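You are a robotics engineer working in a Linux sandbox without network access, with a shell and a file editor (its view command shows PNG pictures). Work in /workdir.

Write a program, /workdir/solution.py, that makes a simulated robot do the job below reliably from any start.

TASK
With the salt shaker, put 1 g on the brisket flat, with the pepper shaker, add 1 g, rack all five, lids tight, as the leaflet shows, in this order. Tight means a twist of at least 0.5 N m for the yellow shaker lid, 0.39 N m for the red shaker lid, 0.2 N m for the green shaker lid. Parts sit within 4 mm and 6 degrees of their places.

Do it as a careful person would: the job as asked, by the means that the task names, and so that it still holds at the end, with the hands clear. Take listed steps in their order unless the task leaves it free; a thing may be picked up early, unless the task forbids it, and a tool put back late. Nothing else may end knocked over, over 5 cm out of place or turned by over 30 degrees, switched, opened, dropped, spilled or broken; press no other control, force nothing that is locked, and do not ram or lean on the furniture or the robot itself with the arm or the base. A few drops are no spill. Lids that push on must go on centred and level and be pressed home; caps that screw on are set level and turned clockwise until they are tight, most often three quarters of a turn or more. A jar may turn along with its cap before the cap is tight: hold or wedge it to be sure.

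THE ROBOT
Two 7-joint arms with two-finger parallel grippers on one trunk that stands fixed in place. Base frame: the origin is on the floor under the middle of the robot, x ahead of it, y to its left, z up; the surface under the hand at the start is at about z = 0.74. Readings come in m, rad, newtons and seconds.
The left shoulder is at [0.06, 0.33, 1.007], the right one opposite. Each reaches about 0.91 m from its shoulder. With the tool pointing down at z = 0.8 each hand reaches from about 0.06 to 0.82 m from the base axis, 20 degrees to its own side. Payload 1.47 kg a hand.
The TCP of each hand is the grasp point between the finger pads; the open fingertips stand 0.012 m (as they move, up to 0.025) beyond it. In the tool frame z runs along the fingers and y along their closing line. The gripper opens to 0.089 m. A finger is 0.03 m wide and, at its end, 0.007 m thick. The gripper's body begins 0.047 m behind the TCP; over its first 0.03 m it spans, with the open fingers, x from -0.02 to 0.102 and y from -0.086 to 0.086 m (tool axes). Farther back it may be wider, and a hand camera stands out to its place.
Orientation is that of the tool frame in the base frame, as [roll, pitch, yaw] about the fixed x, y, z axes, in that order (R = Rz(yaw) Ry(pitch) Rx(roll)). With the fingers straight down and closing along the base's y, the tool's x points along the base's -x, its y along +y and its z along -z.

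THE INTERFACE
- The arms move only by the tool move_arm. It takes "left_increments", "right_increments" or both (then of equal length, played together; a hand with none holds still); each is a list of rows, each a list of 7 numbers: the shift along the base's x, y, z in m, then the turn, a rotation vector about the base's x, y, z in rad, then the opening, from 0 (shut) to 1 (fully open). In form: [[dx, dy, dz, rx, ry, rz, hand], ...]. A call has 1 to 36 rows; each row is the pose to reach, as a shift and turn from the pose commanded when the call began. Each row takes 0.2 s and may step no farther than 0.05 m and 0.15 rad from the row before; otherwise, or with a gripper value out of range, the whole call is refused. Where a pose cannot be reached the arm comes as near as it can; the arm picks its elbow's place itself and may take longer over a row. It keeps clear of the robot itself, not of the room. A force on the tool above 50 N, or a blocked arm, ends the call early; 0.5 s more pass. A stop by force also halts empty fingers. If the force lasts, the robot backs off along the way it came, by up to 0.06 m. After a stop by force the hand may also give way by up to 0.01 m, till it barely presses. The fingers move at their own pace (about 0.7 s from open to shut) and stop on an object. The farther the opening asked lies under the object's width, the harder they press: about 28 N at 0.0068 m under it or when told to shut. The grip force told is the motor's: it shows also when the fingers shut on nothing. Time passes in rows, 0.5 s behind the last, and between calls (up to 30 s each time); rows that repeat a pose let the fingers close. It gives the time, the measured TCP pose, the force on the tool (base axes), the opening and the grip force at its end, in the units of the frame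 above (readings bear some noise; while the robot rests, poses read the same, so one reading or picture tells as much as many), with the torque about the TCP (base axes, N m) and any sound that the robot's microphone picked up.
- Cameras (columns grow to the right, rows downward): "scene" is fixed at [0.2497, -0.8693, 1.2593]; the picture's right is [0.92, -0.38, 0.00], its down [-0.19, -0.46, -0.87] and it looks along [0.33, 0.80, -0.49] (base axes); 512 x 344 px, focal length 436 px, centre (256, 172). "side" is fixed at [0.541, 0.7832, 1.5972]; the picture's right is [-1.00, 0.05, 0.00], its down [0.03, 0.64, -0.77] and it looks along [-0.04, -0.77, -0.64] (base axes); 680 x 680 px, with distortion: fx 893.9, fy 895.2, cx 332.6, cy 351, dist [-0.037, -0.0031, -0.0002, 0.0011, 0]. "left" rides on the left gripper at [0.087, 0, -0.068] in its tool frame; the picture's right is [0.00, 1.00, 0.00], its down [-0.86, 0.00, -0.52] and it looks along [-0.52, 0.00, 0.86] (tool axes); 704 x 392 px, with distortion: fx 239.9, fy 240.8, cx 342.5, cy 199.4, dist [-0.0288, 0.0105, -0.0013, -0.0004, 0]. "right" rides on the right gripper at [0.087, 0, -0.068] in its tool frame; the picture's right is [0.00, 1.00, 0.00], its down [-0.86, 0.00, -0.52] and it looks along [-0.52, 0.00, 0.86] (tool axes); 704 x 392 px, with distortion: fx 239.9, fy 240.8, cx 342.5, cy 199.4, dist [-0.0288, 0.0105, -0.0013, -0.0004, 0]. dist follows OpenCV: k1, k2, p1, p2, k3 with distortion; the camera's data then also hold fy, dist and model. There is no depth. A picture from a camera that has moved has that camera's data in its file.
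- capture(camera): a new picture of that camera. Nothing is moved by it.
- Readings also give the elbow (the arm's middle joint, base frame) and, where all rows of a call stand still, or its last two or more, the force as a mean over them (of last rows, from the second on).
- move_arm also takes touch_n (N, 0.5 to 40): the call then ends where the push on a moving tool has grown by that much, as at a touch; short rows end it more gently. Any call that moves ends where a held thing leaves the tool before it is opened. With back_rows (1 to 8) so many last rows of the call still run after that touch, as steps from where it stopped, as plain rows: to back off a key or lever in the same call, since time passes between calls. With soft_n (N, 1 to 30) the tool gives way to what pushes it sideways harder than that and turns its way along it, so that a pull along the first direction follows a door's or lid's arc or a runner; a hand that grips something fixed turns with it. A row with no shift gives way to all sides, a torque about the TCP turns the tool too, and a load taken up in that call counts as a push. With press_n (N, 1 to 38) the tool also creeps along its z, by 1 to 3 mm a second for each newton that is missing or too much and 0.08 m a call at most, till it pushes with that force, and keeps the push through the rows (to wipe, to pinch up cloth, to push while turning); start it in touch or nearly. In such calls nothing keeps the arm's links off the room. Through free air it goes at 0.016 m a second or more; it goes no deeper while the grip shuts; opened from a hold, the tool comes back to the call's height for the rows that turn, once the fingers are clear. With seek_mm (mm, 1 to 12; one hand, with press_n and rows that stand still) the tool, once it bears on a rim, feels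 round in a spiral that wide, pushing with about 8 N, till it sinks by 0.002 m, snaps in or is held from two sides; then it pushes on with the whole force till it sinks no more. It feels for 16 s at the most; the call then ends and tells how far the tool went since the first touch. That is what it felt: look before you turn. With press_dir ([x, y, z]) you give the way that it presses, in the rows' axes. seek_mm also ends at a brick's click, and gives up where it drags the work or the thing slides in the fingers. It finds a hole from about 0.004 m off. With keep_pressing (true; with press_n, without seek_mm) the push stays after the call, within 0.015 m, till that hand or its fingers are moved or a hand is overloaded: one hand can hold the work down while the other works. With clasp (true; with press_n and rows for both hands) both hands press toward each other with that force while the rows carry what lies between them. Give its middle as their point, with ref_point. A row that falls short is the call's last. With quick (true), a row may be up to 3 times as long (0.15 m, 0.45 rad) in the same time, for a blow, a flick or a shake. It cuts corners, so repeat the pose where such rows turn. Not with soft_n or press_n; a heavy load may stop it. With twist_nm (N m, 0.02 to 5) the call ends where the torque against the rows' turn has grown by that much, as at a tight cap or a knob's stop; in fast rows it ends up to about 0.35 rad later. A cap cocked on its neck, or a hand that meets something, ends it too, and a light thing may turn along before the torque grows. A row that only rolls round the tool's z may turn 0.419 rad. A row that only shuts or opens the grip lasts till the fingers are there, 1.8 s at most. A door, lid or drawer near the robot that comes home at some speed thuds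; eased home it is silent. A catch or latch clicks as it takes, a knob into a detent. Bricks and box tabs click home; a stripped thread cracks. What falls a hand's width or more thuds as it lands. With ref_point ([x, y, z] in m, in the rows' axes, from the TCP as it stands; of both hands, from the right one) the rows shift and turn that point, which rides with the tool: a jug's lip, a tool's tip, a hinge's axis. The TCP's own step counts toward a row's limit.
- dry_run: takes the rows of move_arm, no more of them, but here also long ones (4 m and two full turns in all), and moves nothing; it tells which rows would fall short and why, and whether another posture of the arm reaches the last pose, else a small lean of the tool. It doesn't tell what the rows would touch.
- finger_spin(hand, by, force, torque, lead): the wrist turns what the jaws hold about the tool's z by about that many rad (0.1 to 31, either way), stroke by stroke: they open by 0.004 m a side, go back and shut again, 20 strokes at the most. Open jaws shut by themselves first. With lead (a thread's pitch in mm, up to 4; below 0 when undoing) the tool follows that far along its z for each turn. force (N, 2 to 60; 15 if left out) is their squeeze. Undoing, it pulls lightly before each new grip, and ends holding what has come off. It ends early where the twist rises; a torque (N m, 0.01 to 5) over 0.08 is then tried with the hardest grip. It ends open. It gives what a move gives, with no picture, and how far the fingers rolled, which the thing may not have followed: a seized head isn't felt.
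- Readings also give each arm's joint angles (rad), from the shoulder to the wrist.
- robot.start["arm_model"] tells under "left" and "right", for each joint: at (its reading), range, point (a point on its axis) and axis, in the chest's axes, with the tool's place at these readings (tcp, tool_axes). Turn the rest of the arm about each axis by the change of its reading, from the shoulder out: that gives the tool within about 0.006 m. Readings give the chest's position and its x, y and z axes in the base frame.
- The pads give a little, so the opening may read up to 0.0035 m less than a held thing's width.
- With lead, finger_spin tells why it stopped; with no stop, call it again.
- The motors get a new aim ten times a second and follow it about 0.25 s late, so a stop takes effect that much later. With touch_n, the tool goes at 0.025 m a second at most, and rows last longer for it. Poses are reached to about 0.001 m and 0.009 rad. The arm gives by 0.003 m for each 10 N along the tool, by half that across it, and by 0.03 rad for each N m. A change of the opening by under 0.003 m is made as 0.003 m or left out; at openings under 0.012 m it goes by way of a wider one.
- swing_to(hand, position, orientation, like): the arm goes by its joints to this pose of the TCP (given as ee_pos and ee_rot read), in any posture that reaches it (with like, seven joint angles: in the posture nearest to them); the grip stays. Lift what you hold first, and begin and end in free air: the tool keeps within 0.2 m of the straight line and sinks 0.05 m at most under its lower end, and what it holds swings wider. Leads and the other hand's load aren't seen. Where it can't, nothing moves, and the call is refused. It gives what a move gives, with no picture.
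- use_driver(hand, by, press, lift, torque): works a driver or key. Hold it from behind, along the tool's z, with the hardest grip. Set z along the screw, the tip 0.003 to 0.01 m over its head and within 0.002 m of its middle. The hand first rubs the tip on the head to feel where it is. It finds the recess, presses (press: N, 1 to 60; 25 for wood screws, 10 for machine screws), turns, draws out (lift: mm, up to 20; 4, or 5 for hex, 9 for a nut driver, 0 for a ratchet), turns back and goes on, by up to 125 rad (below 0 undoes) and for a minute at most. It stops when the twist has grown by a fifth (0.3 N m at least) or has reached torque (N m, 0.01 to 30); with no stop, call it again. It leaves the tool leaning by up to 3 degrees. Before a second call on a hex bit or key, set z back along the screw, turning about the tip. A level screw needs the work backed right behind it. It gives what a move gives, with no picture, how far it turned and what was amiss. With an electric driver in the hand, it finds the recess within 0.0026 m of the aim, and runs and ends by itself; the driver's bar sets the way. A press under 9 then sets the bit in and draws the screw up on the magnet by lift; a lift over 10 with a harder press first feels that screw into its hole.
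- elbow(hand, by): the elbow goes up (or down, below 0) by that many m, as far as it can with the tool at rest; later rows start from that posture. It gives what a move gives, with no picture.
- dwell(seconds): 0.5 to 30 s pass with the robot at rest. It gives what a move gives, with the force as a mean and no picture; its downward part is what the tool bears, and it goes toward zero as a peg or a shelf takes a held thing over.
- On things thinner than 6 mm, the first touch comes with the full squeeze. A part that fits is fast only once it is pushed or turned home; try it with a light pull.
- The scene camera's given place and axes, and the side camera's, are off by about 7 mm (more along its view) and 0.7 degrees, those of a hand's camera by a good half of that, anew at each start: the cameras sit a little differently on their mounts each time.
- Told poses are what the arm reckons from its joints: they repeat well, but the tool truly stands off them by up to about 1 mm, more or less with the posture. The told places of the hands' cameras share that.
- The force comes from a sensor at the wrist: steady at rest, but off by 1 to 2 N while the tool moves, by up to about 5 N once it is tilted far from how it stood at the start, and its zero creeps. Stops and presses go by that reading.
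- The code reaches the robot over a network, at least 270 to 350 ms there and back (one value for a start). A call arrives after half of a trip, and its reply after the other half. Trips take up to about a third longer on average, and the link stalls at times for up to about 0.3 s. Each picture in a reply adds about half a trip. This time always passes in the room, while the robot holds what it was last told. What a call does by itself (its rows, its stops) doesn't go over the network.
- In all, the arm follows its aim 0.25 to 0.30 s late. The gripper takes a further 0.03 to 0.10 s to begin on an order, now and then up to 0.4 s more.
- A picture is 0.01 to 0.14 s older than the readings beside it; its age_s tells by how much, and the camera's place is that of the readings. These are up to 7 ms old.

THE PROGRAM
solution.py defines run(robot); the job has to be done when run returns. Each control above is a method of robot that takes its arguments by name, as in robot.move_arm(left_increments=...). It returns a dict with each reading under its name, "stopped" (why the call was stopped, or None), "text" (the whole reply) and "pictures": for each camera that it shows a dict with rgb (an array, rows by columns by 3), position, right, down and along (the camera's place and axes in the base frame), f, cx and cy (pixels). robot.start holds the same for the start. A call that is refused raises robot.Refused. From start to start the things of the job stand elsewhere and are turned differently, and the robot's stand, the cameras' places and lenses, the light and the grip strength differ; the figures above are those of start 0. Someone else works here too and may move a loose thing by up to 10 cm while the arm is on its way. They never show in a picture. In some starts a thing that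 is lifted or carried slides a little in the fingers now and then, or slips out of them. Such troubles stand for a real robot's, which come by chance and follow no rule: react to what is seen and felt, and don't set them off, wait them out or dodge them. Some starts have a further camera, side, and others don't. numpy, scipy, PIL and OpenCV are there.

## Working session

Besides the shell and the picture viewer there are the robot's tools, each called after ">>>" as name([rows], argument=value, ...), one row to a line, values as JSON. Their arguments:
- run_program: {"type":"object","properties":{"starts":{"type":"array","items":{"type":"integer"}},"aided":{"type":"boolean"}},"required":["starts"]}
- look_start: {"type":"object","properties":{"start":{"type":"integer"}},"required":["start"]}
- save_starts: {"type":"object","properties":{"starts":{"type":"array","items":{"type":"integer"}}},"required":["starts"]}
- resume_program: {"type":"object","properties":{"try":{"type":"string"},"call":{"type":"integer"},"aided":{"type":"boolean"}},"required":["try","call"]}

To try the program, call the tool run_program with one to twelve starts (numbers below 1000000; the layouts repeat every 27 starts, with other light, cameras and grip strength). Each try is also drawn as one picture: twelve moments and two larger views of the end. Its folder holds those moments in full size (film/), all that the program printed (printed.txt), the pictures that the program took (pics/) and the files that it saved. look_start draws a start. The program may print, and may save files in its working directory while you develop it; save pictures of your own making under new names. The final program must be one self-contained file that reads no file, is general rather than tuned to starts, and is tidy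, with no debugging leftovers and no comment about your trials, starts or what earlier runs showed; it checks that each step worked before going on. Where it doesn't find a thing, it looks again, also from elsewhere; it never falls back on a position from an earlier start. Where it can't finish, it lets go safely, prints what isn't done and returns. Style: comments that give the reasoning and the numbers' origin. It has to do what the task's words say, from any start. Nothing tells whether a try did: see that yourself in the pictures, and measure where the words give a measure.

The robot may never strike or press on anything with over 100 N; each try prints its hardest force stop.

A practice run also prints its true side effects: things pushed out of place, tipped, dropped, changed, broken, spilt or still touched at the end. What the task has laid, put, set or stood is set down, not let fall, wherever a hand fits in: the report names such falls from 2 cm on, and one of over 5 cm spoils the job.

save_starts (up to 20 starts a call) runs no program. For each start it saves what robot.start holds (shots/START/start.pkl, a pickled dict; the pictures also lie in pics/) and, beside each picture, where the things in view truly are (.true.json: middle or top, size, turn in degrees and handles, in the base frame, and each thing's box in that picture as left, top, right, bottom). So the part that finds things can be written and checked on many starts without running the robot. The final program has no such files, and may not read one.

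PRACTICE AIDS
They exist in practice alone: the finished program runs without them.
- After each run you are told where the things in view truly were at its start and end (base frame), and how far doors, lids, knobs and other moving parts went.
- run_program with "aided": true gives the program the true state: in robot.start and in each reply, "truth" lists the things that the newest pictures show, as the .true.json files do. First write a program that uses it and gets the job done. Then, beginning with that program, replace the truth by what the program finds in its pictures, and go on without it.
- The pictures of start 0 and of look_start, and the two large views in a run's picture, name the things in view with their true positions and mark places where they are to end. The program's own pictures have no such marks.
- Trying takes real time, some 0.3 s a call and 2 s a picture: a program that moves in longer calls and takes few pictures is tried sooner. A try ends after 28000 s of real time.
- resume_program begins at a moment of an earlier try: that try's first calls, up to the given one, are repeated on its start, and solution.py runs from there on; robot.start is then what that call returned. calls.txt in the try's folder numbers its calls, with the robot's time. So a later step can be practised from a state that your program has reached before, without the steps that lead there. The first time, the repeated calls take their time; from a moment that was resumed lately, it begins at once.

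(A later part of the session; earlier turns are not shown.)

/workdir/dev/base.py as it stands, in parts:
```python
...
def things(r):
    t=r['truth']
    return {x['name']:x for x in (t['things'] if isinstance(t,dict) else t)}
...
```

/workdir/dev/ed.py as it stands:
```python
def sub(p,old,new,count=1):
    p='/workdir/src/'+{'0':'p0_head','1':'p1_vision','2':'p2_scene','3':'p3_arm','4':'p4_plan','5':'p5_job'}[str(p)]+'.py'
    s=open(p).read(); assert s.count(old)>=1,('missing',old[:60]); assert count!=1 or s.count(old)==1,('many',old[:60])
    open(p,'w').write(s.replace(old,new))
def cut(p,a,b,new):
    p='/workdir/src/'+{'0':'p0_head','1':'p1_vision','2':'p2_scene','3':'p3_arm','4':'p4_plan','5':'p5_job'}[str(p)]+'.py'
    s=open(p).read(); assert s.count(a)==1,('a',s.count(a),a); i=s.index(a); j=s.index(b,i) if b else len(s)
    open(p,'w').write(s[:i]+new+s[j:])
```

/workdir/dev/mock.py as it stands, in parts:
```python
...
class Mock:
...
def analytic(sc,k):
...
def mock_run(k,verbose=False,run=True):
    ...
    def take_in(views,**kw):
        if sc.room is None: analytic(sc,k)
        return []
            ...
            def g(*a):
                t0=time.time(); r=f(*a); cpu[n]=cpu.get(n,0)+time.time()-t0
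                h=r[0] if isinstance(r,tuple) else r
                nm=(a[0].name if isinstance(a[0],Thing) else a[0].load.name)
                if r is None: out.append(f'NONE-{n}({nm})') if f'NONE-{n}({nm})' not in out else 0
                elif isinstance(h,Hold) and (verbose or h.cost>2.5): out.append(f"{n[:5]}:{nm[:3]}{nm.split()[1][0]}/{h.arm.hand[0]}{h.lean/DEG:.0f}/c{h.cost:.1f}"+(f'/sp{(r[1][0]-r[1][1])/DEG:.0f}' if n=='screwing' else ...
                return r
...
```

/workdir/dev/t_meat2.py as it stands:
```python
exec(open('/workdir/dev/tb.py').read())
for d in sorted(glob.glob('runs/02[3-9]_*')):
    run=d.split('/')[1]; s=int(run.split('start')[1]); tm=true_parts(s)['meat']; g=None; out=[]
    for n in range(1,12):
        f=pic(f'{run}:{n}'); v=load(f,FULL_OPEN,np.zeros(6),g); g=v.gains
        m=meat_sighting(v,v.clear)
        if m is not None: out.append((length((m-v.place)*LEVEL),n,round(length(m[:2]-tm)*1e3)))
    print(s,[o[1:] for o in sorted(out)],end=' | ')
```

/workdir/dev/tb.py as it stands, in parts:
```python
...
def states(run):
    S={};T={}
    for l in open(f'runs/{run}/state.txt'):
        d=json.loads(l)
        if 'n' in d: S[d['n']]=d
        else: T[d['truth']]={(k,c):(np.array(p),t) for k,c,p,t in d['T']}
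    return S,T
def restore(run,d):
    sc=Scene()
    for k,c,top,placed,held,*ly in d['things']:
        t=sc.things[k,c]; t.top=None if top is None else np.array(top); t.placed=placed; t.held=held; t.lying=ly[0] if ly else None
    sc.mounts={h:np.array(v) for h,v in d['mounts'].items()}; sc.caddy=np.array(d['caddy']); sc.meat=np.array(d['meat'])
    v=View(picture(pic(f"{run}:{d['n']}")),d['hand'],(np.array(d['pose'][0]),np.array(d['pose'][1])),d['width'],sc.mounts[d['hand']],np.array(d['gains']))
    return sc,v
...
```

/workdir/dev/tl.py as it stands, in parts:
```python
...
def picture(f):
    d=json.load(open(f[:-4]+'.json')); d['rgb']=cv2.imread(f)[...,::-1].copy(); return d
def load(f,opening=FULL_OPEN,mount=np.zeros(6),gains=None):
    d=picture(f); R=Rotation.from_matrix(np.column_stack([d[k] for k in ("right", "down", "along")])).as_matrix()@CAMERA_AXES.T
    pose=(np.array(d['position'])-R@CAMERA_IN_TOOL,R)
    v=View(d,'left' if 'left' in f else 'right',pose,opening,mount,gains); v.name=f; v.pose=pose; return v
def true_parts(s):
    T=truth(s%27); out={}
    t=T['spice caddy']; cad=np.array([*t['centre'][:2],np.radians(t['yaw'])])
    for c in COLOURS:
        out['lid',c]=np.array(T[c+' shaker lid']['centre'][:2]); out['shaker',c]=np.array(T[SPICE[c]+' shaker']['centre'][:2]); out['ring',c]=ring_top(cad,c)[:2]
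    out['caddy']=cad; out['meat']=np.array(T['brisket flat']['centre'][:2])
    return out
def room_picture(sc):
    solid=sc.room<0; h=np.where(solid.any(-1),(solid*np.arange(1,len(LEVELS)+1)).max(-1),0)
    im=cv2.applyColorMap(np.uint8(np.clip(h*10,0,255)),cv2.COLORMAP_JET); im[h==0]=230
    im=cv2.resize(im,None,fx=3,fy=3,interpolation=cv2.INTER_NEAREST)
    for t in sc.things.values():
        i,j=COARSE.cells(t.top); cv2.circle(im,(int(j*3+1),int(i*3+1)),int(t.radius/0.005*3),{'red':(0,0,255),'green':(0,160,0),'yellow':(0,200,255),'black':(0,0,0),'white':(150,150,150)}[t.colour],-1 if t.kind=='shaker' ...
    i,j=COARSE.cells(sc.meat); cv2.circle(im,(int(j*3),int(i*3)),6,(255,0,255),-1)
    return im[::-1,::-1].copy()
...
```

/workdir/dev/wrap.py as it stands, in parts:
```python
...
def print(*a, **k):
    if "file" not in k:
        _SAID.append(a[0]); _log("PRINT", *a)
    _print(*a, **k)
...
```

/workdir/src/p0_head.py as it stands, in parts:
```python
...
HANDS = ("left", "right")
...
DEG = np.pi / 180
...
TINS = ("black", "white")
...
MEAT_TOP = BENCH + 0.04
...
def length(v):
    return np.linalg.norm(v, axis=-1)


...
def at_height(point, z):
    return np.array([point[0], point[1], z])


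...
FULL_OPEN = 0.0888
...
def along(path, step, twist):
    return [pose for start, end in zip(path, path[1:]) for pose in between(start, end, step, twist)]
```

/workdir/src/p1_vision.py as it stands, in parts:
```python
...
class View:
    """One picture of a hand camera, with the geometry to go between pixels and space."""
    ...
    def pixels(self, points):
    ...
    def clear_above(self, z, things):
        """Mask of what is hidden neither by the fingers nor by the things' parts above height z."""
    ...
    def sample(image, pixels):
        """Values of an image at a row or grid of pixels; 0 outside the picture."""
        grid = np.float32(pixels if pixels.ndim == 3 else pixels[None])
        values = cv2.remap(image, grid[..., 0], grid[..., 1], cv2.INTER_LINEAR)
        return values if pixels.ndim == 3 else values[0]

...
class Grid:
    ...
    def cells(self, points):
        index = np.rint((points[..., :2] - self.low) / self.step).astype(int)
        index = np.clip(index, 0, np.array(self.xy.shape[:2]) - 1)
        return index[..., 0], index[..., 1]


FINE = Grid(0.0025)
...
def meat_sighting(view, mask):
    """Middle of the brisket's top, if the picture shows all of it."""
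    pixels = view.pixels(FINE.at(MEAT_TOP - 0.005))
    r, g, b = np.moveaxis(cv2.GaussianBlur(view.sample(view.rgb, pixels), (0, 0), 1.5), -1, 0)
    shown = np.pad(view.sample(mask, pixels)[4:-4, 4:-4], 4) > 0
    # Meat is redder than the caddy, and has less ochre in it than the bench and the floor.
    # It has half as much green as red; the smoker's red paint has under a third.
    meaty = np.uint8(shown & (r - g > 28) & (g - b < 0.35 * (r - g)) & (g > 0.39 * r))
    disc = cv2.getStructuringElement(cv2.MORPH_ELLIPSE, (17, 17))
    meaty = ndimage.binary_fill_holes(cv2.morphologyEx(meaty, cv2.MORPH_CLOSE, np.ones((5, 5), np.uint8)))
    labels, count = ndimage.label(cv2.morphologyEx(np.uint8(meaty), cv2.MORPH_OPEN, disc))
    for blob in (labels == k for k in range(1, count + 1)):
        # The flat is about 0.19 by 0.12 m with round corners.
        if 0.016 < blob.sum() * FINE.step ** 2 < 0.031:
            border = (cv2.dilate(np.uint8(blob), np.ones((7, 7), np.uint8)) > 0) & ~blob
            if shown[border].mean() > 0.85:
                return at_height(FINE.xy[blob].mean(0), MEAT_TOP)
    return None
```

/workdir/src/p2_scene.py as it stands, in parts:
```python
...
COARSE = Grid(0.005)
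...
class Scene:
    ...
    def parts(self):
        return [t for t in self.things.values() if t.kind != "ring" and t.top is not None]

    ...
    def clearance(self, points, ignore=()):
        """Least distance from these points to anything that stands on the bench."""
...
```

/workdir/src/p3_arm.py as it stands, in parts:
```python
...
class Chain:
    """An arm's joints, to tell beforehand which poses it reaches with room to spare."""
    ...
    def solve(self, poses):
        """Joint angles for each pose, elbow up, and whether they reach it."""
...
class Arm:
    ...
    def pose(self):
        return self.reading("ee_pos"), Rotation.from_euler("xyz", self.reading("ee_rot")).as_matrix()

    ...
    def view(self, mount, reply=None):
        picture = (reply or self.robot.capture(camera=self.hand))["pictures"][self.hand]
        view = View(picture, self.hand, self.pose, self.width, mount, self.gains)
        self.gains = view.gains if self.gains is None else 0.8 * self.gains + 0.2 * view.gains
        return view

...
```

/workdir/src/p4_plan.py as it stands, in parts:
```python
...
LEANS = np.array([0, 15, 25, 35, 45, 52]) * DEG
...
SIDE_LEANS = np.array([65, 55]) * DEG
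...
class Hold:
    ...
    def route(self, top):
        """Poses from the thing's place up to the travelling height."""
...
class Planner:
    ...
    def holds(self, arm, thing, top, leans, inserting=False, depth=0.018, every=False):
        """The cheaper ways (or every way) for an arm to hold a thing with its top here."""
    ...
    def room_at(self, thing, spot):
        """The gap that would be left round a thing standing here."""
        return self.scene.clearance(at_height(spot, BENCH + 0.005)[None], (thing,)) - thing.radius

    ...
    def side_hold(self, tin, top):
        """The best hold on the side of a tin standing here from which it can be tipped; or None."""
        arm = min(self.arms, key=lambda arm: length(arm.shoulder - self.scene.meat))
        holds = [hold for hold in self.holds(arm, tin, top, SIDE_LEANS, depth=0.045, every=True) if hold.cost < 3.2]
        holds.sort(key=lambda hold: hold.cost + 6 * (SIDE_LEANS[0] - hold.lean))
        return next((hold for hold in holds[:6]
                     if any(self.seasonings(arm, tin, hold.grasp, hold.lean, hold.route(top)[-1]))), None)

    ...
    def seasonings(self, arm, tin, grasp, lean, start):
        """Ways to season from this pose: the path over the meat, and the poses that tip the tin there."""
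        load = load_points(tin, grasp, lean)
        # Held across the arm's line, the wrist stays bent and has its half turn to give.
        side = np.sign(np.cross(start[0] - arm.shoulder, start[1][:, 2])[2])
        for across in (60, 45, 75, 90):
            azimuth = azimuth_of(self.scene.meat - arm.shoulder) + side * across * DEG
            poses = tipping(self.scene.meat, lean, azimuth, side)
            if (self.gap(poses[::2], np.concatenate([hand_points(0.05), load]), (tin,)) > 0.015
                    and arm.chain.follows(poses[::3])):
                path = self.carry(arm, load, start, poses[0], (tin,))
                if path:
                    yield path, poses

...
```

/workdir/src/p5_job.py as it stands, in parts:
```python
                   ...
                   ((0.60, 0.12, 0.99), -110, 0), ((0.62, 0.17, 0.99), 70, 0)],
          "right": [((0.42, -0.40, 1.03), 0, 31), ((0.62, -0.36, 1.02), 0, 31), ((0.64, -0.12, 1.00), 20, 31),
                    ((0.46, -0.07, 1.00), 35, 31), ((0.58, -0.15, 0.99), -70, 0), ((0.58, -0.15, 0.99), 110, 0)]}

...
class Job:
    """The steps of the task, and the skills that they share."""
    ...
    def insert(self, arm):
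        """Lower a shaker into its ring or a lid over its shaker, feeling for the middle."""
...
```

```bash
cd /workdir; cat > dev/t_meat3.py <<'E'
exec(open('/workdir/dev/tb.py').read())
ims=[]
for run,n in (('025_start63',7),('024_start64',5),('026_start61',7),('026_start81',7),('025_start67',7),('024_start54',7)):
    v=load(pic(f'{run}:{n}'),FULL_OPEN,np.zeros(6),None); m=meat_sighting(v,v.clear)
    im=np.uint8(np.clip(v.rgb,0,255))[...,::-1].copy(); im[v.clear==0]//=2
    if m is not None: cv2.circle(im,tuple(v.pixels(m).astype(int)),5,(0,255,0),-1)
    ims.append(im)
cv2.imwrite('v/a.png',np.vstack([np.hstack(ims[i:i+2]) for i in (0,2,4)]))
E
python3 dev/t_meat3.py
```

```text
(no output)
```

View /workdir/v/a.png

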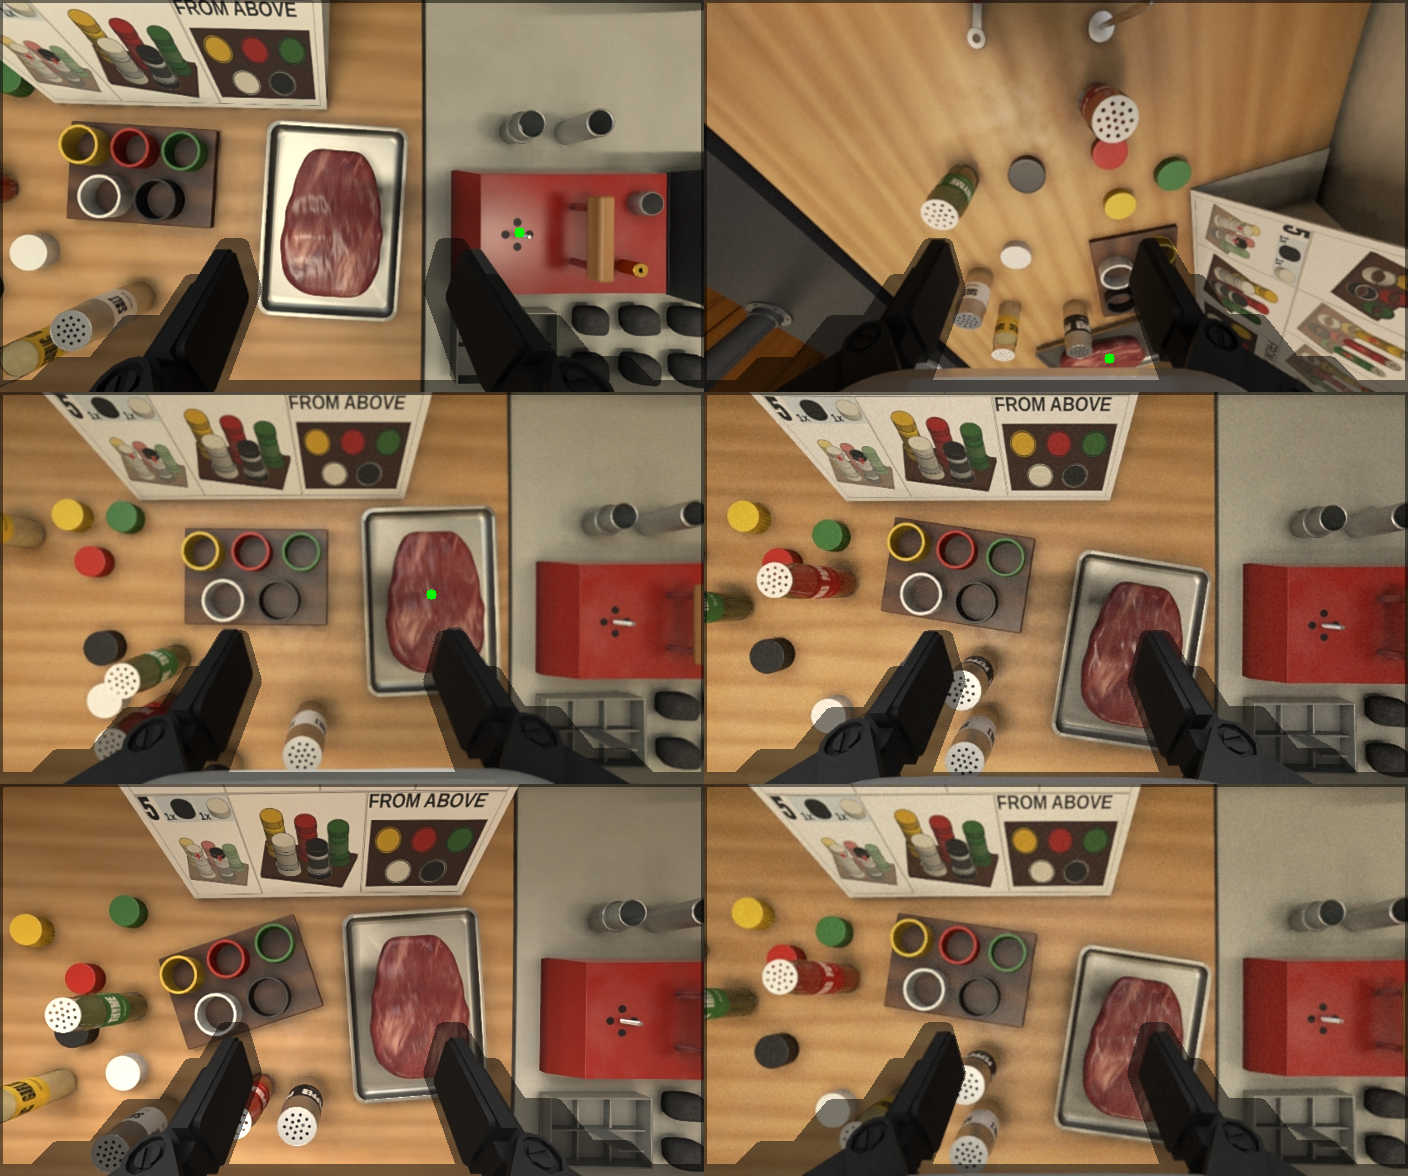

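```bash
cd /workdir; python3 - <<'E'
import sys; sys.path.insert(0,'dev')
from ed import *
cut(1,'''    shown = np.pad(view.sample(mask, pixels)[4:-4, 4:-4], 4) > 0''',None,'''    shown = np.pad(view.sample(mask, pixels)[4:-4, 4:-4], 4) > 0
    # Meat is redder than the caddy, and has less ochre in it than the bench and the floor.
    red = (r - g > 28) & (g - b < 0.35 * (r - g))
    # It has half as much green in it as red; the smoker's paint has under a third.
    meaty = cv2.morphologyEx(np.uint8(shown & red & (g > 0.39 * r)), cv2.MORPH_CLOSE, np.ones((5, 5), np.uint8))
    disc = cv2.getStructuringElement(cv2.MORPH_ELLIPSE, (17, 17))
    labels, count = ndimage.label(cv2.morphologyEx(np.uint8(ndimage.binary_fill_holes(meaty)), cv2.MORPH_OPEN, disc))
    for blob in (labels == k for k in range(1, count + 1)):
        # The flat is about 0.2 by 0.13 m with round corners, and the pan shows all round it.
        if 0.016 < blob.sum() * FINE.step ** 2 < 0.031:
            away = ndimage.distance_transform_edt(~blob) * FINE.step
            if np.mean((shown & ~red)[(away > 0.003) & (away < 0.01)]) > 0.88:
                return at_height(FINE.xy[blob].mean(0), MEAT_TOP)
    return None


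''')
E
python3 dev/t_meat2.py
```

```text
28 [(7, 4), (6, 4), (11, 7)] | 30 [(7, 8), (6, 6), (11, 8), (9, 4)] | 31 [(7, 4), (6, 3)] | 33 [(7, 1), (6, 10)] | 34 [(6, 6)] | 35 [(7, 7), (6, 4)] | 37 [(6, 4)] | 38 [(6, 3)] | 39 [(7, 2), (6, 6), (11, 2), (9, 11)] | 41 [(6, 3), (7, 2)] | 42 [(6, 5), (7, 2), (3, 18), (5, 21)] | 47 [(6, 6)] | 54 [(6, 2)] | 56 [(6, 4), (7, 1)] | 57 [(7, 6), (6, 8), (11, 8)] | 58 [(7, 6), (6, 7)] | 60 [(7, 7), (6, 2)] | 61 [(6, 6)] | 64 [(6, 4), (5, 62)] | 66 [(7, 5), (6, 11), (11, 3), (9, 5)] | 55 [(7, 2), (6, 3), (11, 0)] | 59 [(7, 8), (11, 13), (9, 10)] | 62 [(7, 5), (6, 6)] | 63 [(7, 4), (6, 7), (11, 5)] | 65 [(6, 2)] | 67 [(6, 0)] | 100 [(7, 9), (6, 3), (9, 14)] | 102 [(6, 10), (7, 3)] | 103 [(7, 3), (6, 4), (5, 12)] | 35 [(7, 6), (6, 3)] | 61 [(6, 6)] | 81 [(6, 3)] | 83 [(6, 6), (7, 10)] | 86 [(7, 4), (11, 2), (9, 15)] | 94 [(6, 9)] | 97 [(7, 2), (11, 5), (9, 6)] | 98 [(7, 4), (6, 6), (11, 10), (9, 14)] | 99 [(7, 5), (6, 5), (11, 7), (9, 11)] | 
```

```bash
cd /workdir; cat > dev/t_meat4.py <<'E'
exec(open('/workdir/dev/tb.py').read())
ims=[]
for d in sorted(glob.glob('runs/02[3-9]_*')):
    run=d.split('/')[1]; s=int(run.split('start')[1]); tm=true_parts(s)['meat']; out=[]
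    L=open(d+'/log.txt').read().split('\n')
    for i,l in enumerate(L):
        if l.startswith('> meat_stays'):
            c=[x for x in L[i:i+8] if 'capture' in x]
            if not c: out.append('-'); continue
            n=int(c[0].split('#')[1]); sc,v=restore(run,states(run)[0][n]); mask=v.clear_above(MEAT_TOP,sc.parts()); m=meat_sighting(v,mask)
            out.append(None if m is None else round(length(m[:2]-tm)*1e3))
            if m is None:
                im=np.uint8(np.clip(v.rgb,0,255))[...,::-1].copy(); im[mask==0]//=2; ims.append(im[:300,150:550])
    if out: print(s,out,end=' | ')
ims=(ims+[ims[0]*0]*12)[:12]
cv2.imwrite('v/a.png',np.vstack([np.hstack(ims[i:i+4]) for i in (0,4,8)]))
E
python3 dev/t_meat4.py
```

```text
Traceback (most recent call last):
  File "/workdir/dev/t_meat4.py", line 10, in <module>
    n=int(c[0].split('#')[1]); sc,v=restore(run,states(run)[0][n]); mask=v.clear_above(MEAT_TOP,sc.parts()); m=meat_sighting(v,mask)
                                                ~~~~~~~~~~~~~~^^^
KeyError: 19
```

View /workdir/v/a.png

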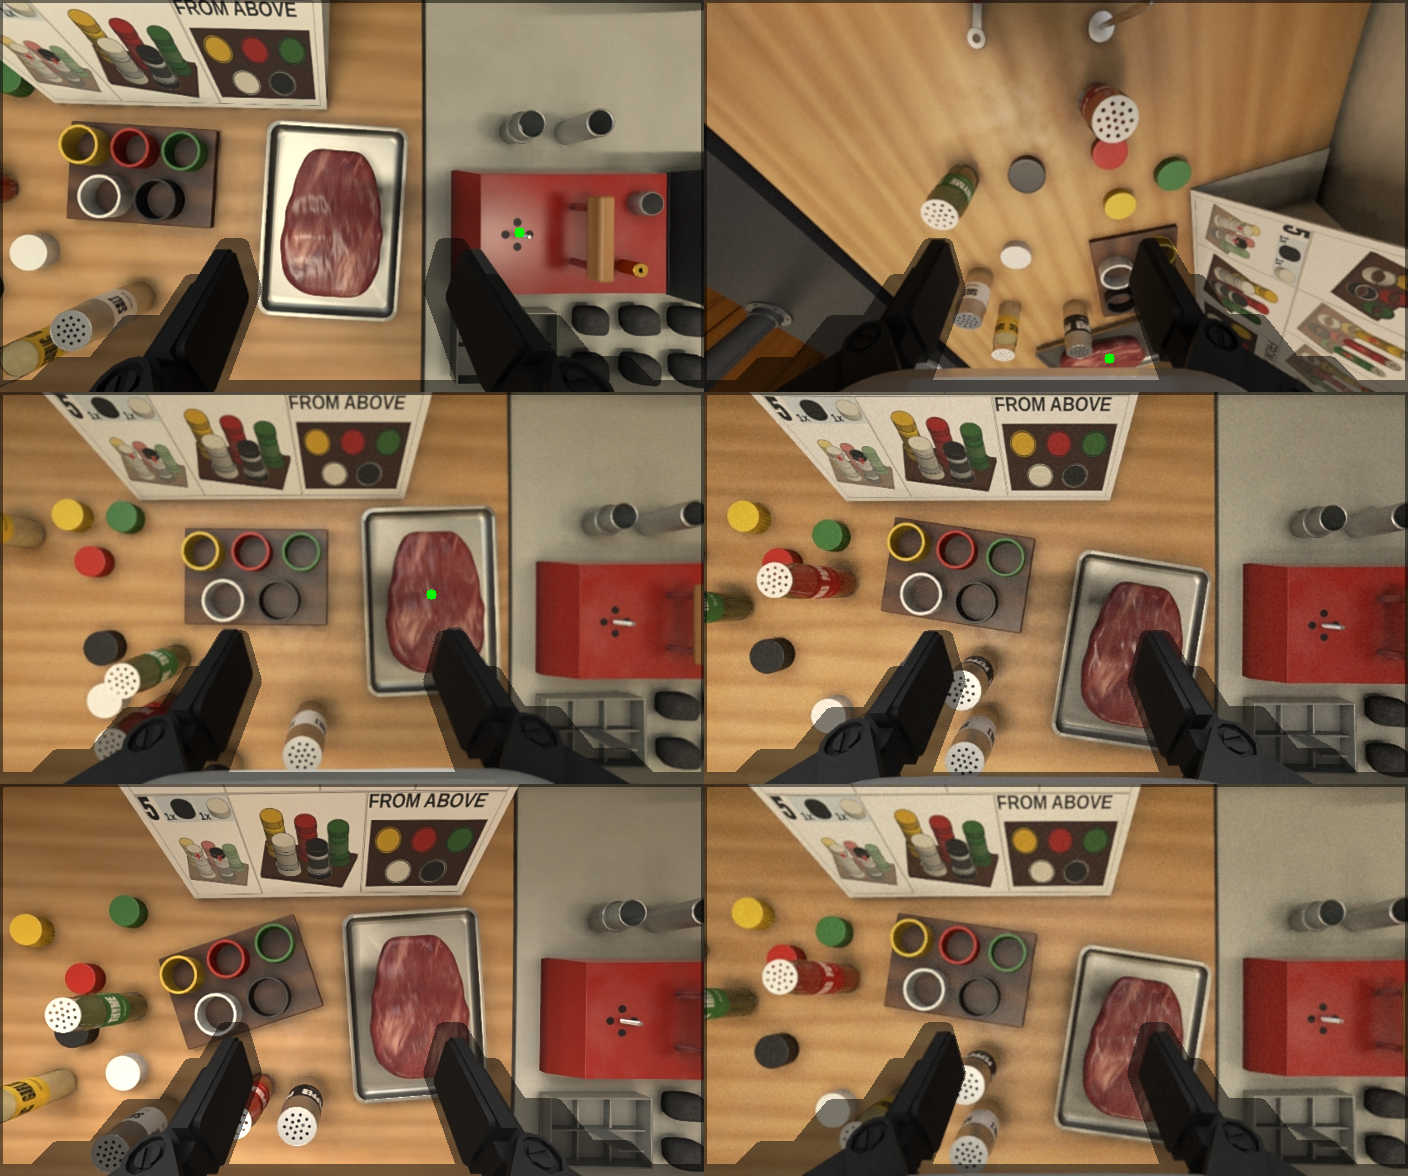

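```bash
cd /workdir; sed -i "s/02\[3-9\]_/02[6-9]_/" dev/t_meat4.py; python3 dev/t_meat4.py
```

```text
102 [5, 4] | 103 [6, 7] | 35 [7, 7] | 61 [7, 7] | 81 [6, 6] | 83 [8, 8] | 86 [8, 9] | 94 [7, 7] | 97 [7, 7] | 99 [9, 9] | Traceback (most recent call last):
  File "/workdir/dev/t_meat4.py", line 15, in <module>
    ims=(ims+[ims[0]*0]*12)[:12]
              ~~~^^^
IndexError: list index out of range
```

```bash
cd /workdir; for s in 35 61 83 86 94 99 102 103; do echo "$s: $(grep -E '^> (shift|set_down)|^< (transfer|side_hold|placing) None' runs/026_start$s/log.txt | cut -d' ' -f2-4 | uniq -c | tr -s ' \n' ' ')"; done; sed -n '/> season white/,/> season black/p' runs/026_start61/log.txt | cut -c1-170 | tail -22
```

```text
35:  2 set_down right _ 1 transfer None cpu 1 shift yellow lid 1 set_down left _ 
61:  28 side_hold None cpu 1 shift salt shaker 3 set_down right _ 
83:  10 side_hold None cpu 1 shift salt shaker 3 set_down right _ 
86:  24 side_hold None cpu 1 shift salt shaker 3 set_down right _ 1 transfer None cpu 1 shift thyme shaker 1 set_down left _ 1 transfer None cpu 1 shift green lid 1 set_down left _ 
94:  1 set_down right _ 16 side_hold None cpu 1 shift pepper shaker 2 set_down right _ 
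99:  1 set_down right _ 26 side_hold None cpu 1 shift pepper shaker 2 set_down right _ 
102:  1 set_down right _ 24 side_hold None cpu 1 shift pepper shaker 2 set_down right _ 
103:  17 side_hold None cpu 1 shift salt shaker 3 set_down right _ 
  64 swin l n0 t139.7 p[600.4,-169.5,1000.1] F[0.1,0.1,-0.2] M[-0.03,0.03,-0.01] w88.8    q[0.56,0.61,0.04,1.36,0.96,0.86,-1.53]
  65 move l n3 t141.9 p[648.4,-172.8,999.6] F[-0.2,0.4,-0.3] M[-0.07,0.0,0.02] w88.8    
  66 capture left #19
  67 move l n3 t143.9 p[599.7,-172.5,999.9] F[-0.2,0.0,-0.3] M[-0.03,0.0,0.02] w88.8    
  68 swin l n0 t146.5 p[359.0,550.1,1059.5] F[-0.1,0.2,0.0] M[-0.01,-0.02,0.02] w88.8    q[-0.61,-0.37,-0.02,2.14,-0.0,1.37,-0.13]
  69 move l n2 t147.8 p[360.7,549.2,1060.7] F[-0.2,0.3,-0.1] M[-0.05,-0.03,0.0] w88.8    
< meat_stays True cpu 0.2
  70 move r n28 t154.3 p[641.0,-554.4,919.4] F[0.4,-0.1,-2.4] M[-0.06,0.09,-0.07] w50.4    
  71 move r n4 t156.0 p[662.9,-543.8,919.7] F[0.8,-0.2,-2.6] M[-0.09,0.09,-0.14] w50.4    
  72 move r n24 t161.6 p[662.9,-544.0,918.7] F[0.6,-0.2,-2.1] M[-0.01,0.11,-0.11] w50.4 {'quick': True}   
  73 move r n28 t168.1 p[627.4,-503.8,958.7] F[0.2,-0.7,-2.1] M[0.04,0.07,-0.02] w49.9    
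  74 move r n4 t169.7 p[649.3,-490.6,965.8] F[0.0,-0.6,-2.2] M[0.02,0.05,0.01] w49.9    
> set_down right _ t170
< placing (Hold(right lean 55 az -71 ret 0.0 cost 0.60),_) cpu 0.2
  76 move r n7 t172.5 p[519.6,-294.7,965.1] F[0.6,-0.3,-2.4] M[-0.02,0.1,-0.07] w49.9    
  77 capture right #20
  look  gr.r[-0,1,0] re.r[-1,1,0] | load wh.s[0,-0,-0] dgrasp[0.3,-0.7,0.5] cpu 0.3
  78 move r n4 t174.9 p[520.0,-295.2,853.1] F[0.5,-0.7,-2.3] M[0.02,0.09,-0.05] w49.9    
  79 move r n18 t178.7 p[519.5,-294.6,794.2] F[0.6,-0.3,-0.5] M[-0.03,0.14,-0.08] w49.9 {'touch_n': 3} stopped in row 14 (right hand): the force on the tool changed by as
  80 move r n1 t180.0 p[519.5,-294.6,794.2] F[0.6,-0.2,0.0] M[0.03,0.13,-0.09] w64.4    
  81 move r n7 t182.2 p[519.5,-295.5,965.3] F[0.1,-0.4,-0.1] M[0.04,0.07,-0.02] w64.4    
> season black t182
```

```bash
cd /workdir; cat > dev/t_sh.py <<'E'
__name__='x'
exec(open('/workdir/dev/mock.py').read()); exec(open('/workdir/dev/tb.py').read())
def real_job(run):
    s=int(run.split('start')[1]); f=f'v/scene_{run}.pkl'
    m=Mock(s%27); job=m.job=Job(m); sc=job.scene
    if not os.path.exists(f):
        S,T=states(run); views=[]; g={h:None for h in HANDS}
        last=max(n for n in range(1,14) if n in S and S[n]['caddy'] is None)
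        for n in range(1,last+1):
            d=S[n]; v=View(picture(pic(f'{run}:{n}')),d['hand'],(np.array(d['pose'][0]),np.array(d['pose'][1])),d['width'],np.zeros(6),g[d['hand']]); g[d['hand']]=v.gains; views.append(v)
        assert not sc.take_in(views)
        pickle.dump(({k:t.top for k,t in sc.things.items()},sc.caddy,sc.meat,sc.room),open(f,'wb'))
    tops,sc.caddy,sc.meat,sc.room=pickle.load(open(f,'rb'))
    for k,t in sc.things.items(): t.top=tops[k]
    return job
if 't_sh' in sys.argv[0]:
  wp=Chain.wrist_points
  for s in sys.argv[1:]:
    job=real_job(f'026_start{s}'); sc=job.scene
    for c in TINS[::-1]:
        t=sc.things['shaker',c]; Chain.wrist_points=wp; a=job.planner.side_hold(t,t.top)
        Chain.wrist_points=lambda s,j: np.array([[0.3,0,1.2]]); b=job.planner.side_hold(t,t.top); Chain.wrist_points=wp
        f=lambda h: h and (round(h.lean/DEG),round(h.azimuth/DEG),round(float(h.cost),1))
        print(s,c,t.top[:2].round(2),'with',f(a),'without',f(b),end=' ')
        if b and not a:
            P=wp(b.arm.chain,b.arm.chain.solve([b.pose(t.top)])[0][0]); g=[sc.clearance(p[None],(t,)) for p in P]; print('wrist gap',round(float(min(g)),3),P[np.argmin(g)].round(3),end='')
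        print()
E
python3 dev/t_sh.py 61 83 86 94 99 102 103
```

```text
61 white [ 0.46 -0.31] with None without None 
61 black [ 0.38 -0.18] with (65, -49, 0.6) without (65, -49, 0.6) 
83 white [ 0.5  -0.15] with None without None 
83 black [ 0.44 -0.01] with (55, 10, 0.9) without (55, 10, 0.9) 
86 white [ 0.59 -0.11] with None without None 
86 black [ 0.49 -0.04] with (65, -26, 0.5) without (65, -26, 0.5) 
94 white [ 0.45 -0.08] with (65, -12, 0.4) without (65, -12, 0.4) 
94 black [ 0.49 -0.3 ] with None without None 
99 white [ 0.48 -0.11] with (65, -18, 0.7) without (65, -18, 0.7) 
99 black [0.5  0.07] with None without None 
102 white [0.44 0.01] with (65, 11, 0.2) without (65, 11, 0.2) 
102 black [ 0.52 -0.13] with None without None 
103 white [ 0.52 -0.05] with None without None 
103 black [ 0.53 -0.14] with None without None 
```

```bash
cd /workdir; python3 dev/stat.py 023 2>&1 | sed 's/tq.*moved//' | tr '\n' ';'; cat > dev/t_sh2.py <<'E'
exec(open('/workdir/dev/t_sh.py').read().replace("if 't_sh' in","if 'zzz' in"))
ims=[]
for s,c in (('61','white'),('83','white'),('86','white'),('94','black'),('99','black'),('102','black')):
    job=real_job(f'026_start{s}'); sc=job.scene; pl=job.planner; t=sc.things['shaker',c]; arm=job.arms[1]
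    hs=pl.holds(arm,t,t.top,SIDE_LEANS,depth=0.045,every=True)
    print(s,c,[(round(h.lean/DEG),round(h.azimuth/DEG),round(float(h.cost),1),len(list(pl.seasonings(arm,t,h.grasp,h.lean,h.route(t.top)[-1])))) for h in hs[:5]])
    job2,m=mock_run(int(s)%27,run=False); analytic(job2.scene,int(s)%27); t2=job2.scene.things['shaker',c]; h=job2.planner.side_hold(t2,t2.top); print('   mock',h and (round(h.lean/DEG),round(h.azimuth/DEG),round(float(h.cost),1)))
    ims.append(room_picture(sc))
cv2.imwrite('v/a.png',cv2.resize(np.vstack([np.hstack(ims[:3]),np.hstack(ims[3:])]),None,fx=0.8,fy=0.8))
E
python3 dev/t_sh2.py
```

```text
28 surveys 5  0 shift 1 dry 0;30 surveys 3  0 shift 1 dry 0;31 surveys 5  0 shift 0 dry 2;33 surveys 5  0 shift 0 dry 0;34 surveys 3  0 shift 1 dry 0;35 surveys 3  0 shift -2 dry 0;37 surveys 5  0 shift 0 dry 1;38 surveys 3  0 shift 1 dry 0;39 surveys 5  0 shift 0 dry 3;41 surveys 5  0 shift 0 dry 0;42 surveys 5  0 shift 0 dry 1;47 surveys 2  0 shift 2 dry 4;61 white [(65, 63, 0.5, 0), (55, 63, 0.5, 0), (55, 78, 0.6, 0), (65, 63, 0.7, 0), (55, 63, 0.7, 0)]
   mock (65, 63, 0.5)
83 white [(55, -7, 0.2, 4), (55, 53, 0.2, 0), (65, 68, 0.4, 0), (55, 68, 0.4, 0), (65, 83, 0.5, 0)]
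   mock (55, -7, 0.2)
86 white [(55, 98, 0.7, 0), (55, 98, 0.9, 0), (55, 113, 1.1, 0), (55, 128, 1.2, 0), (65, 98, 1.3, 0)]
   mock (55, 98, 0.7)
94 black [(55, 64, 0.5, 0), (55, 49, 1.0, 0), (65, 64, 1.3, 0), (65, 49, 1.3, 0), (55, 49, 1.4, 0)]
   mock (55, 78, 1.4)
99 black [(55, 117, 0.6, 0), (65, 117, 0.8, 0), (55, 117, 0.8, 0), (55, 132, 0.9, 0), (65, 117, 1.0, 0)]
   mock (65, 117, 0.8)
102 black [(65, 113, 0.7, 0), (55, 113, 0.8, 0), (55, 128, 0.8, 0), (65, 113, 0.9, 0), (55, 113, 1.0, 0)]
   mock (55, 128, 0.9)
```

View /workdir/v/a.png

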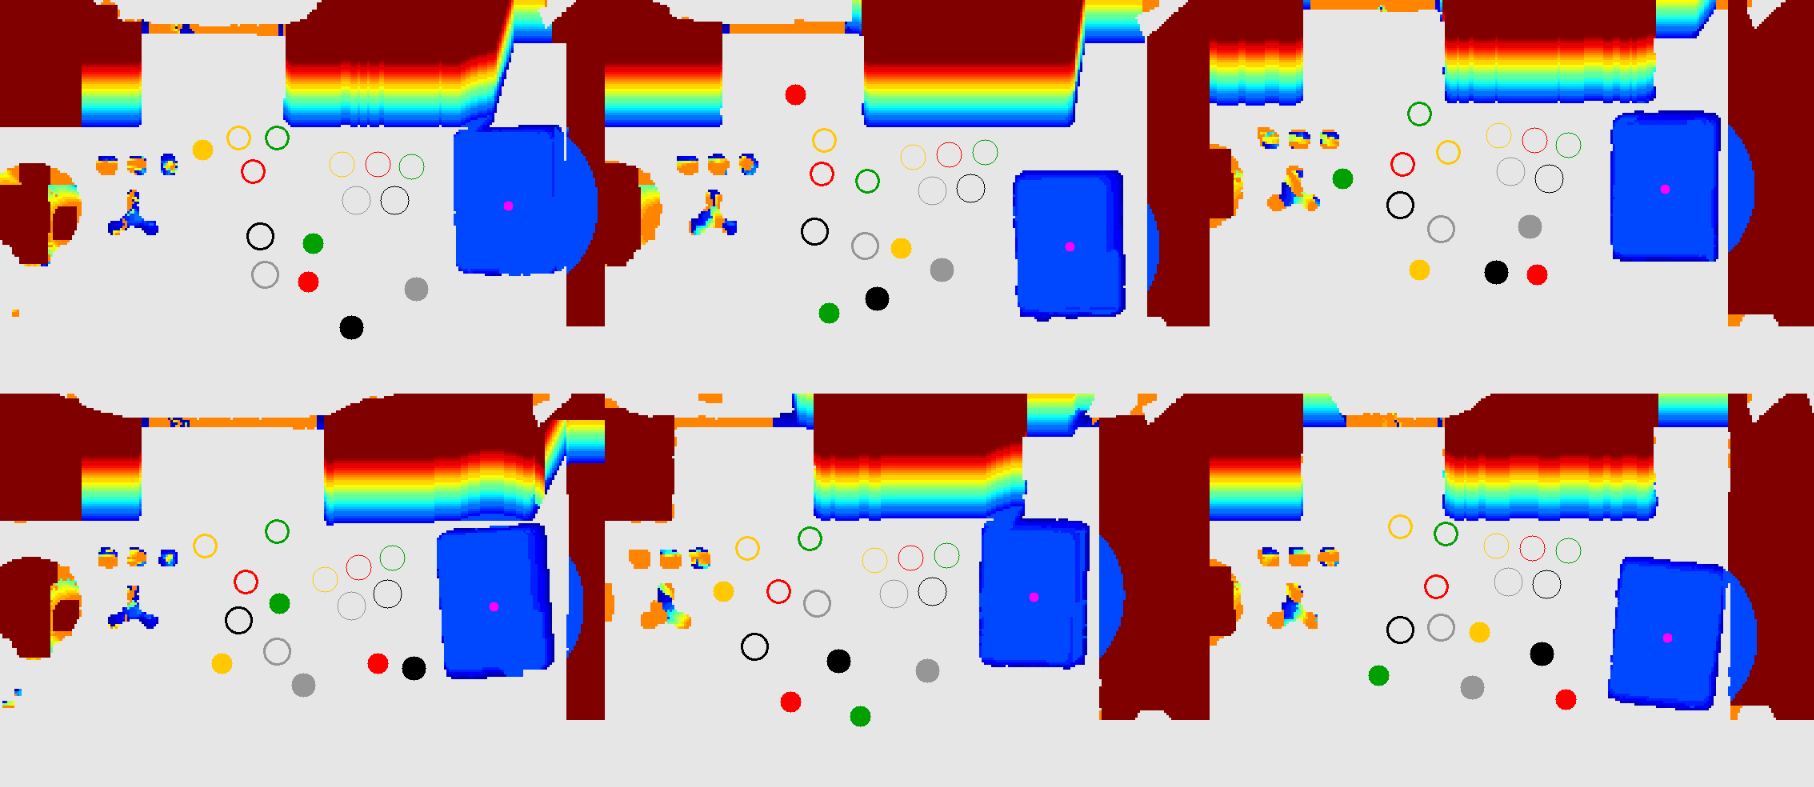

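```bash
cd /workdir; python3 - <<'E'
import sys; sys.path.insert(0,'dev')
from ed import *
sub(4,'''        side = np.sign(np.cross(start[0] - arm.shoulder, start[1][:, 2])[2])
        for across in (60, 45, 75, 90):
''','''        nearer = np.sign(np.cross(start[0] - arm.shoulder, start[1][:, 2])[2])
        for side, across in product((nearer, -nearer), (60, 45, 75, 90)):
''')
sub(4,'for hold in holds[:6]','for hold in holds[:12]')
sub(5,'''          "right": [((0.42, -0.40, 1.03), 0, 31), ((0.62, -0.36, 1.02), 0, 31), ((0.64, -0.12, 1.00), 20, 31),
                    ((0.46, -0.07, 1.00), 35, 31), ((0.58, -0.15, 0.99), -70, 0), ((0.58, -0.15, 0.99), 110, 0)]}''','''          "right": [((0.42, -0.40, 1.03), 0, 31), ((0.51, -0.44, 1.04), 0, 31), ((0.62, -0.36, 1.02), 0, 31),
                    ((0.64, -0.12, 1.00), 20, 31), ((0.46, -0.07, 1.00), 35, 31), ((0.58, -0.15, 0.99), -70, 0),
                    ((0.58, -0.15, 0.99), 110, 0)]}''')
E
cat > dev/t_sh3.py <<'E'
exec(open('/workdir/dev/t_sh.py').read().replace("if 't_sh' in","if 'zzz' in"))
for s,c in (('61','white'),('83','white'),('86','white'),('94','black'),('99','black'),('102','black'),('103','white'),('103','black')):
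    job=real_job(f'026_start{s}'); sc=job.scene; pl=job.planner; t=sc.things['shaker',c]; arm=job.arms[1]
    t0=time.time(); h=pl.side_hold(t,t.top)
    print(s,c,h and (round(h.lean/DEG),round(h.azimuth/DEG),round(float(h.cost),1)),round(time.time()-t0,1))
    if h:
        start=h.route(t.top)[-1]; path,poses=next(pl.seasonings(arm,t,h.grasp,h.lean,start)); J,_=arm.chain.solve(along([start]+path,0.05,0.3)); print(J[::2,3:].round(2).tolist(), len(path))
E
python3 dev/t_sh3.py
```

```text
61 white (55, -117, 1.0) 3.7
[[1.82, -0.67, 1.72, 2.44], [1.89, -0.88, 1.49, 2.25], [1.91, -1.07, 1.2, 2.09]] 1
83 white (55, -7, 0.2) 4.3
[[2.58, -1.49, 0.63, 2.0], [2.52, -1.35, 0.82, 2.04], [2.38, -1.23, 0.99, 2.09]] 1
86 white None 3.0
94 black None 4.8
99 black None 3.9
102 black None 3.1
103 white None 0.3
103 black None 4.3
```

```bash
cd /workdir; python3 - <<'E'
import sys; sys.path.insert(0,'dev')
from ed import *
sub(4,'''        nearer = np.sign(np.cross(start[0] - arm.shoulder, start[1][:, 2])[2])
        for side, across in product((nearer, -nearer), (60, 45, 75, 90)):
''','''        side = np.sign(np.cross(start[0] - arm.shoulder, start[1][:, 2])[2])
        for across in (60, 45, 75, 90):
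''')
E
cat > dev/t_9.py <<'E'
exec(open('/workdir/dev/t_sh.py').read().replace("if 't_sh' in","if 'zzz' in"))
job=real_job('025_start63'); sc=job.scene; pl=job.planner; t=sc.things['lid','green']
print(t.top,pl.room_at(t,t.top))
if 't_9' in sys.argv[0]:
    im=room_picture(sc); ims=[cv2.imread(pic(f'025_start63:{n}')) for n in (2,3,8)]
    cv2.imwrite('v/a.png',np.vstack([np.hstack([cv2.resize(im,(704,392)),ims[0]]),np.hstack(ims[1:])]))
    for i in range(-6,9):
        print(' '.join('%2d'%np.sum(sc.room[COARSE.cells(t.top+(i*0.01,j*0.005,0))]<0) for j in range(4,-16,-1)))
    for o in sc.parts():
        if o.kind=='shaker': o.held=True
    for arm in job.arms: print(arm.hand,[(round(h.lean/DEG),round(h.azimuth/DEG),round(float(h.cost),1)) for h in pl.holds(arm,t,t.top,LEANS,every=True)])
E
python3 dev/t_9.py
```

```text
[0.8358 0.144  0.757 ] 0.028
 0  0  0  0  0  0  0  0  0  0  0  0  0  0  0  0  0  0  0  0
 0  0  0  0  0  0  0  0  0  0  0  0  0  0  0  0  0  0  0  0
 0  0  0  0  0  0  0  0  0  0  0  0  0  0  0  0  0  0  0  0
 0  0  0  0  0  0  0  0  0  0  0  0  0  0  0  2  4  4  4  4
 0  0  0  0  0  0  0  0  0  0  0  0  0  0  0  5  6  6  6  6
 0  0  0  0  0  0  0  0  0  0  0  0  0  0  3  6  7  7  7  7
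 0  0  0  0  0  0  0  0  0  0  0  0  0  0  5  8  8  9  9  9
 0  0  0  0  0  0  0  0  0  0  0  0  0  0  0  9 10 11 11 11
 0  0  0  0  0  0  0  0  0  0  0  0  0  0  0 12 12 12 12 12
 0  0  0  0  0  0  0  0  0  0  0  0  0  0  0 13 14 14 14 14
 0  0  0  0  0  0  0  0  0  0  0  0  0  0  0 15 16 16 16 16
 0  0  0  0  0  0  0  0  0  0  0  0  0  0  0 17 17 17 17 17
 0  0  0  0  0  0  0  0  0  0  0  0  0  0  0 18 19 19 19 19
 0  0  0  0  0  0  0  0  0  0  0  0  0  0  0  0 21 21 21 21
 0  0  0  0  0  0  0  0  0  0  0  0  0  0  0  0 23 23 23 23
left [(45, -43, 1.0), (52, -43, 1.1), (45, -43, 1.2), (52, -43, 1.3), (35, -43, 1.8), (35, -43, 1.9), (35, -58, 2.5), (45, -58, 2.6), (45, -58, 2.8)]
right []
```

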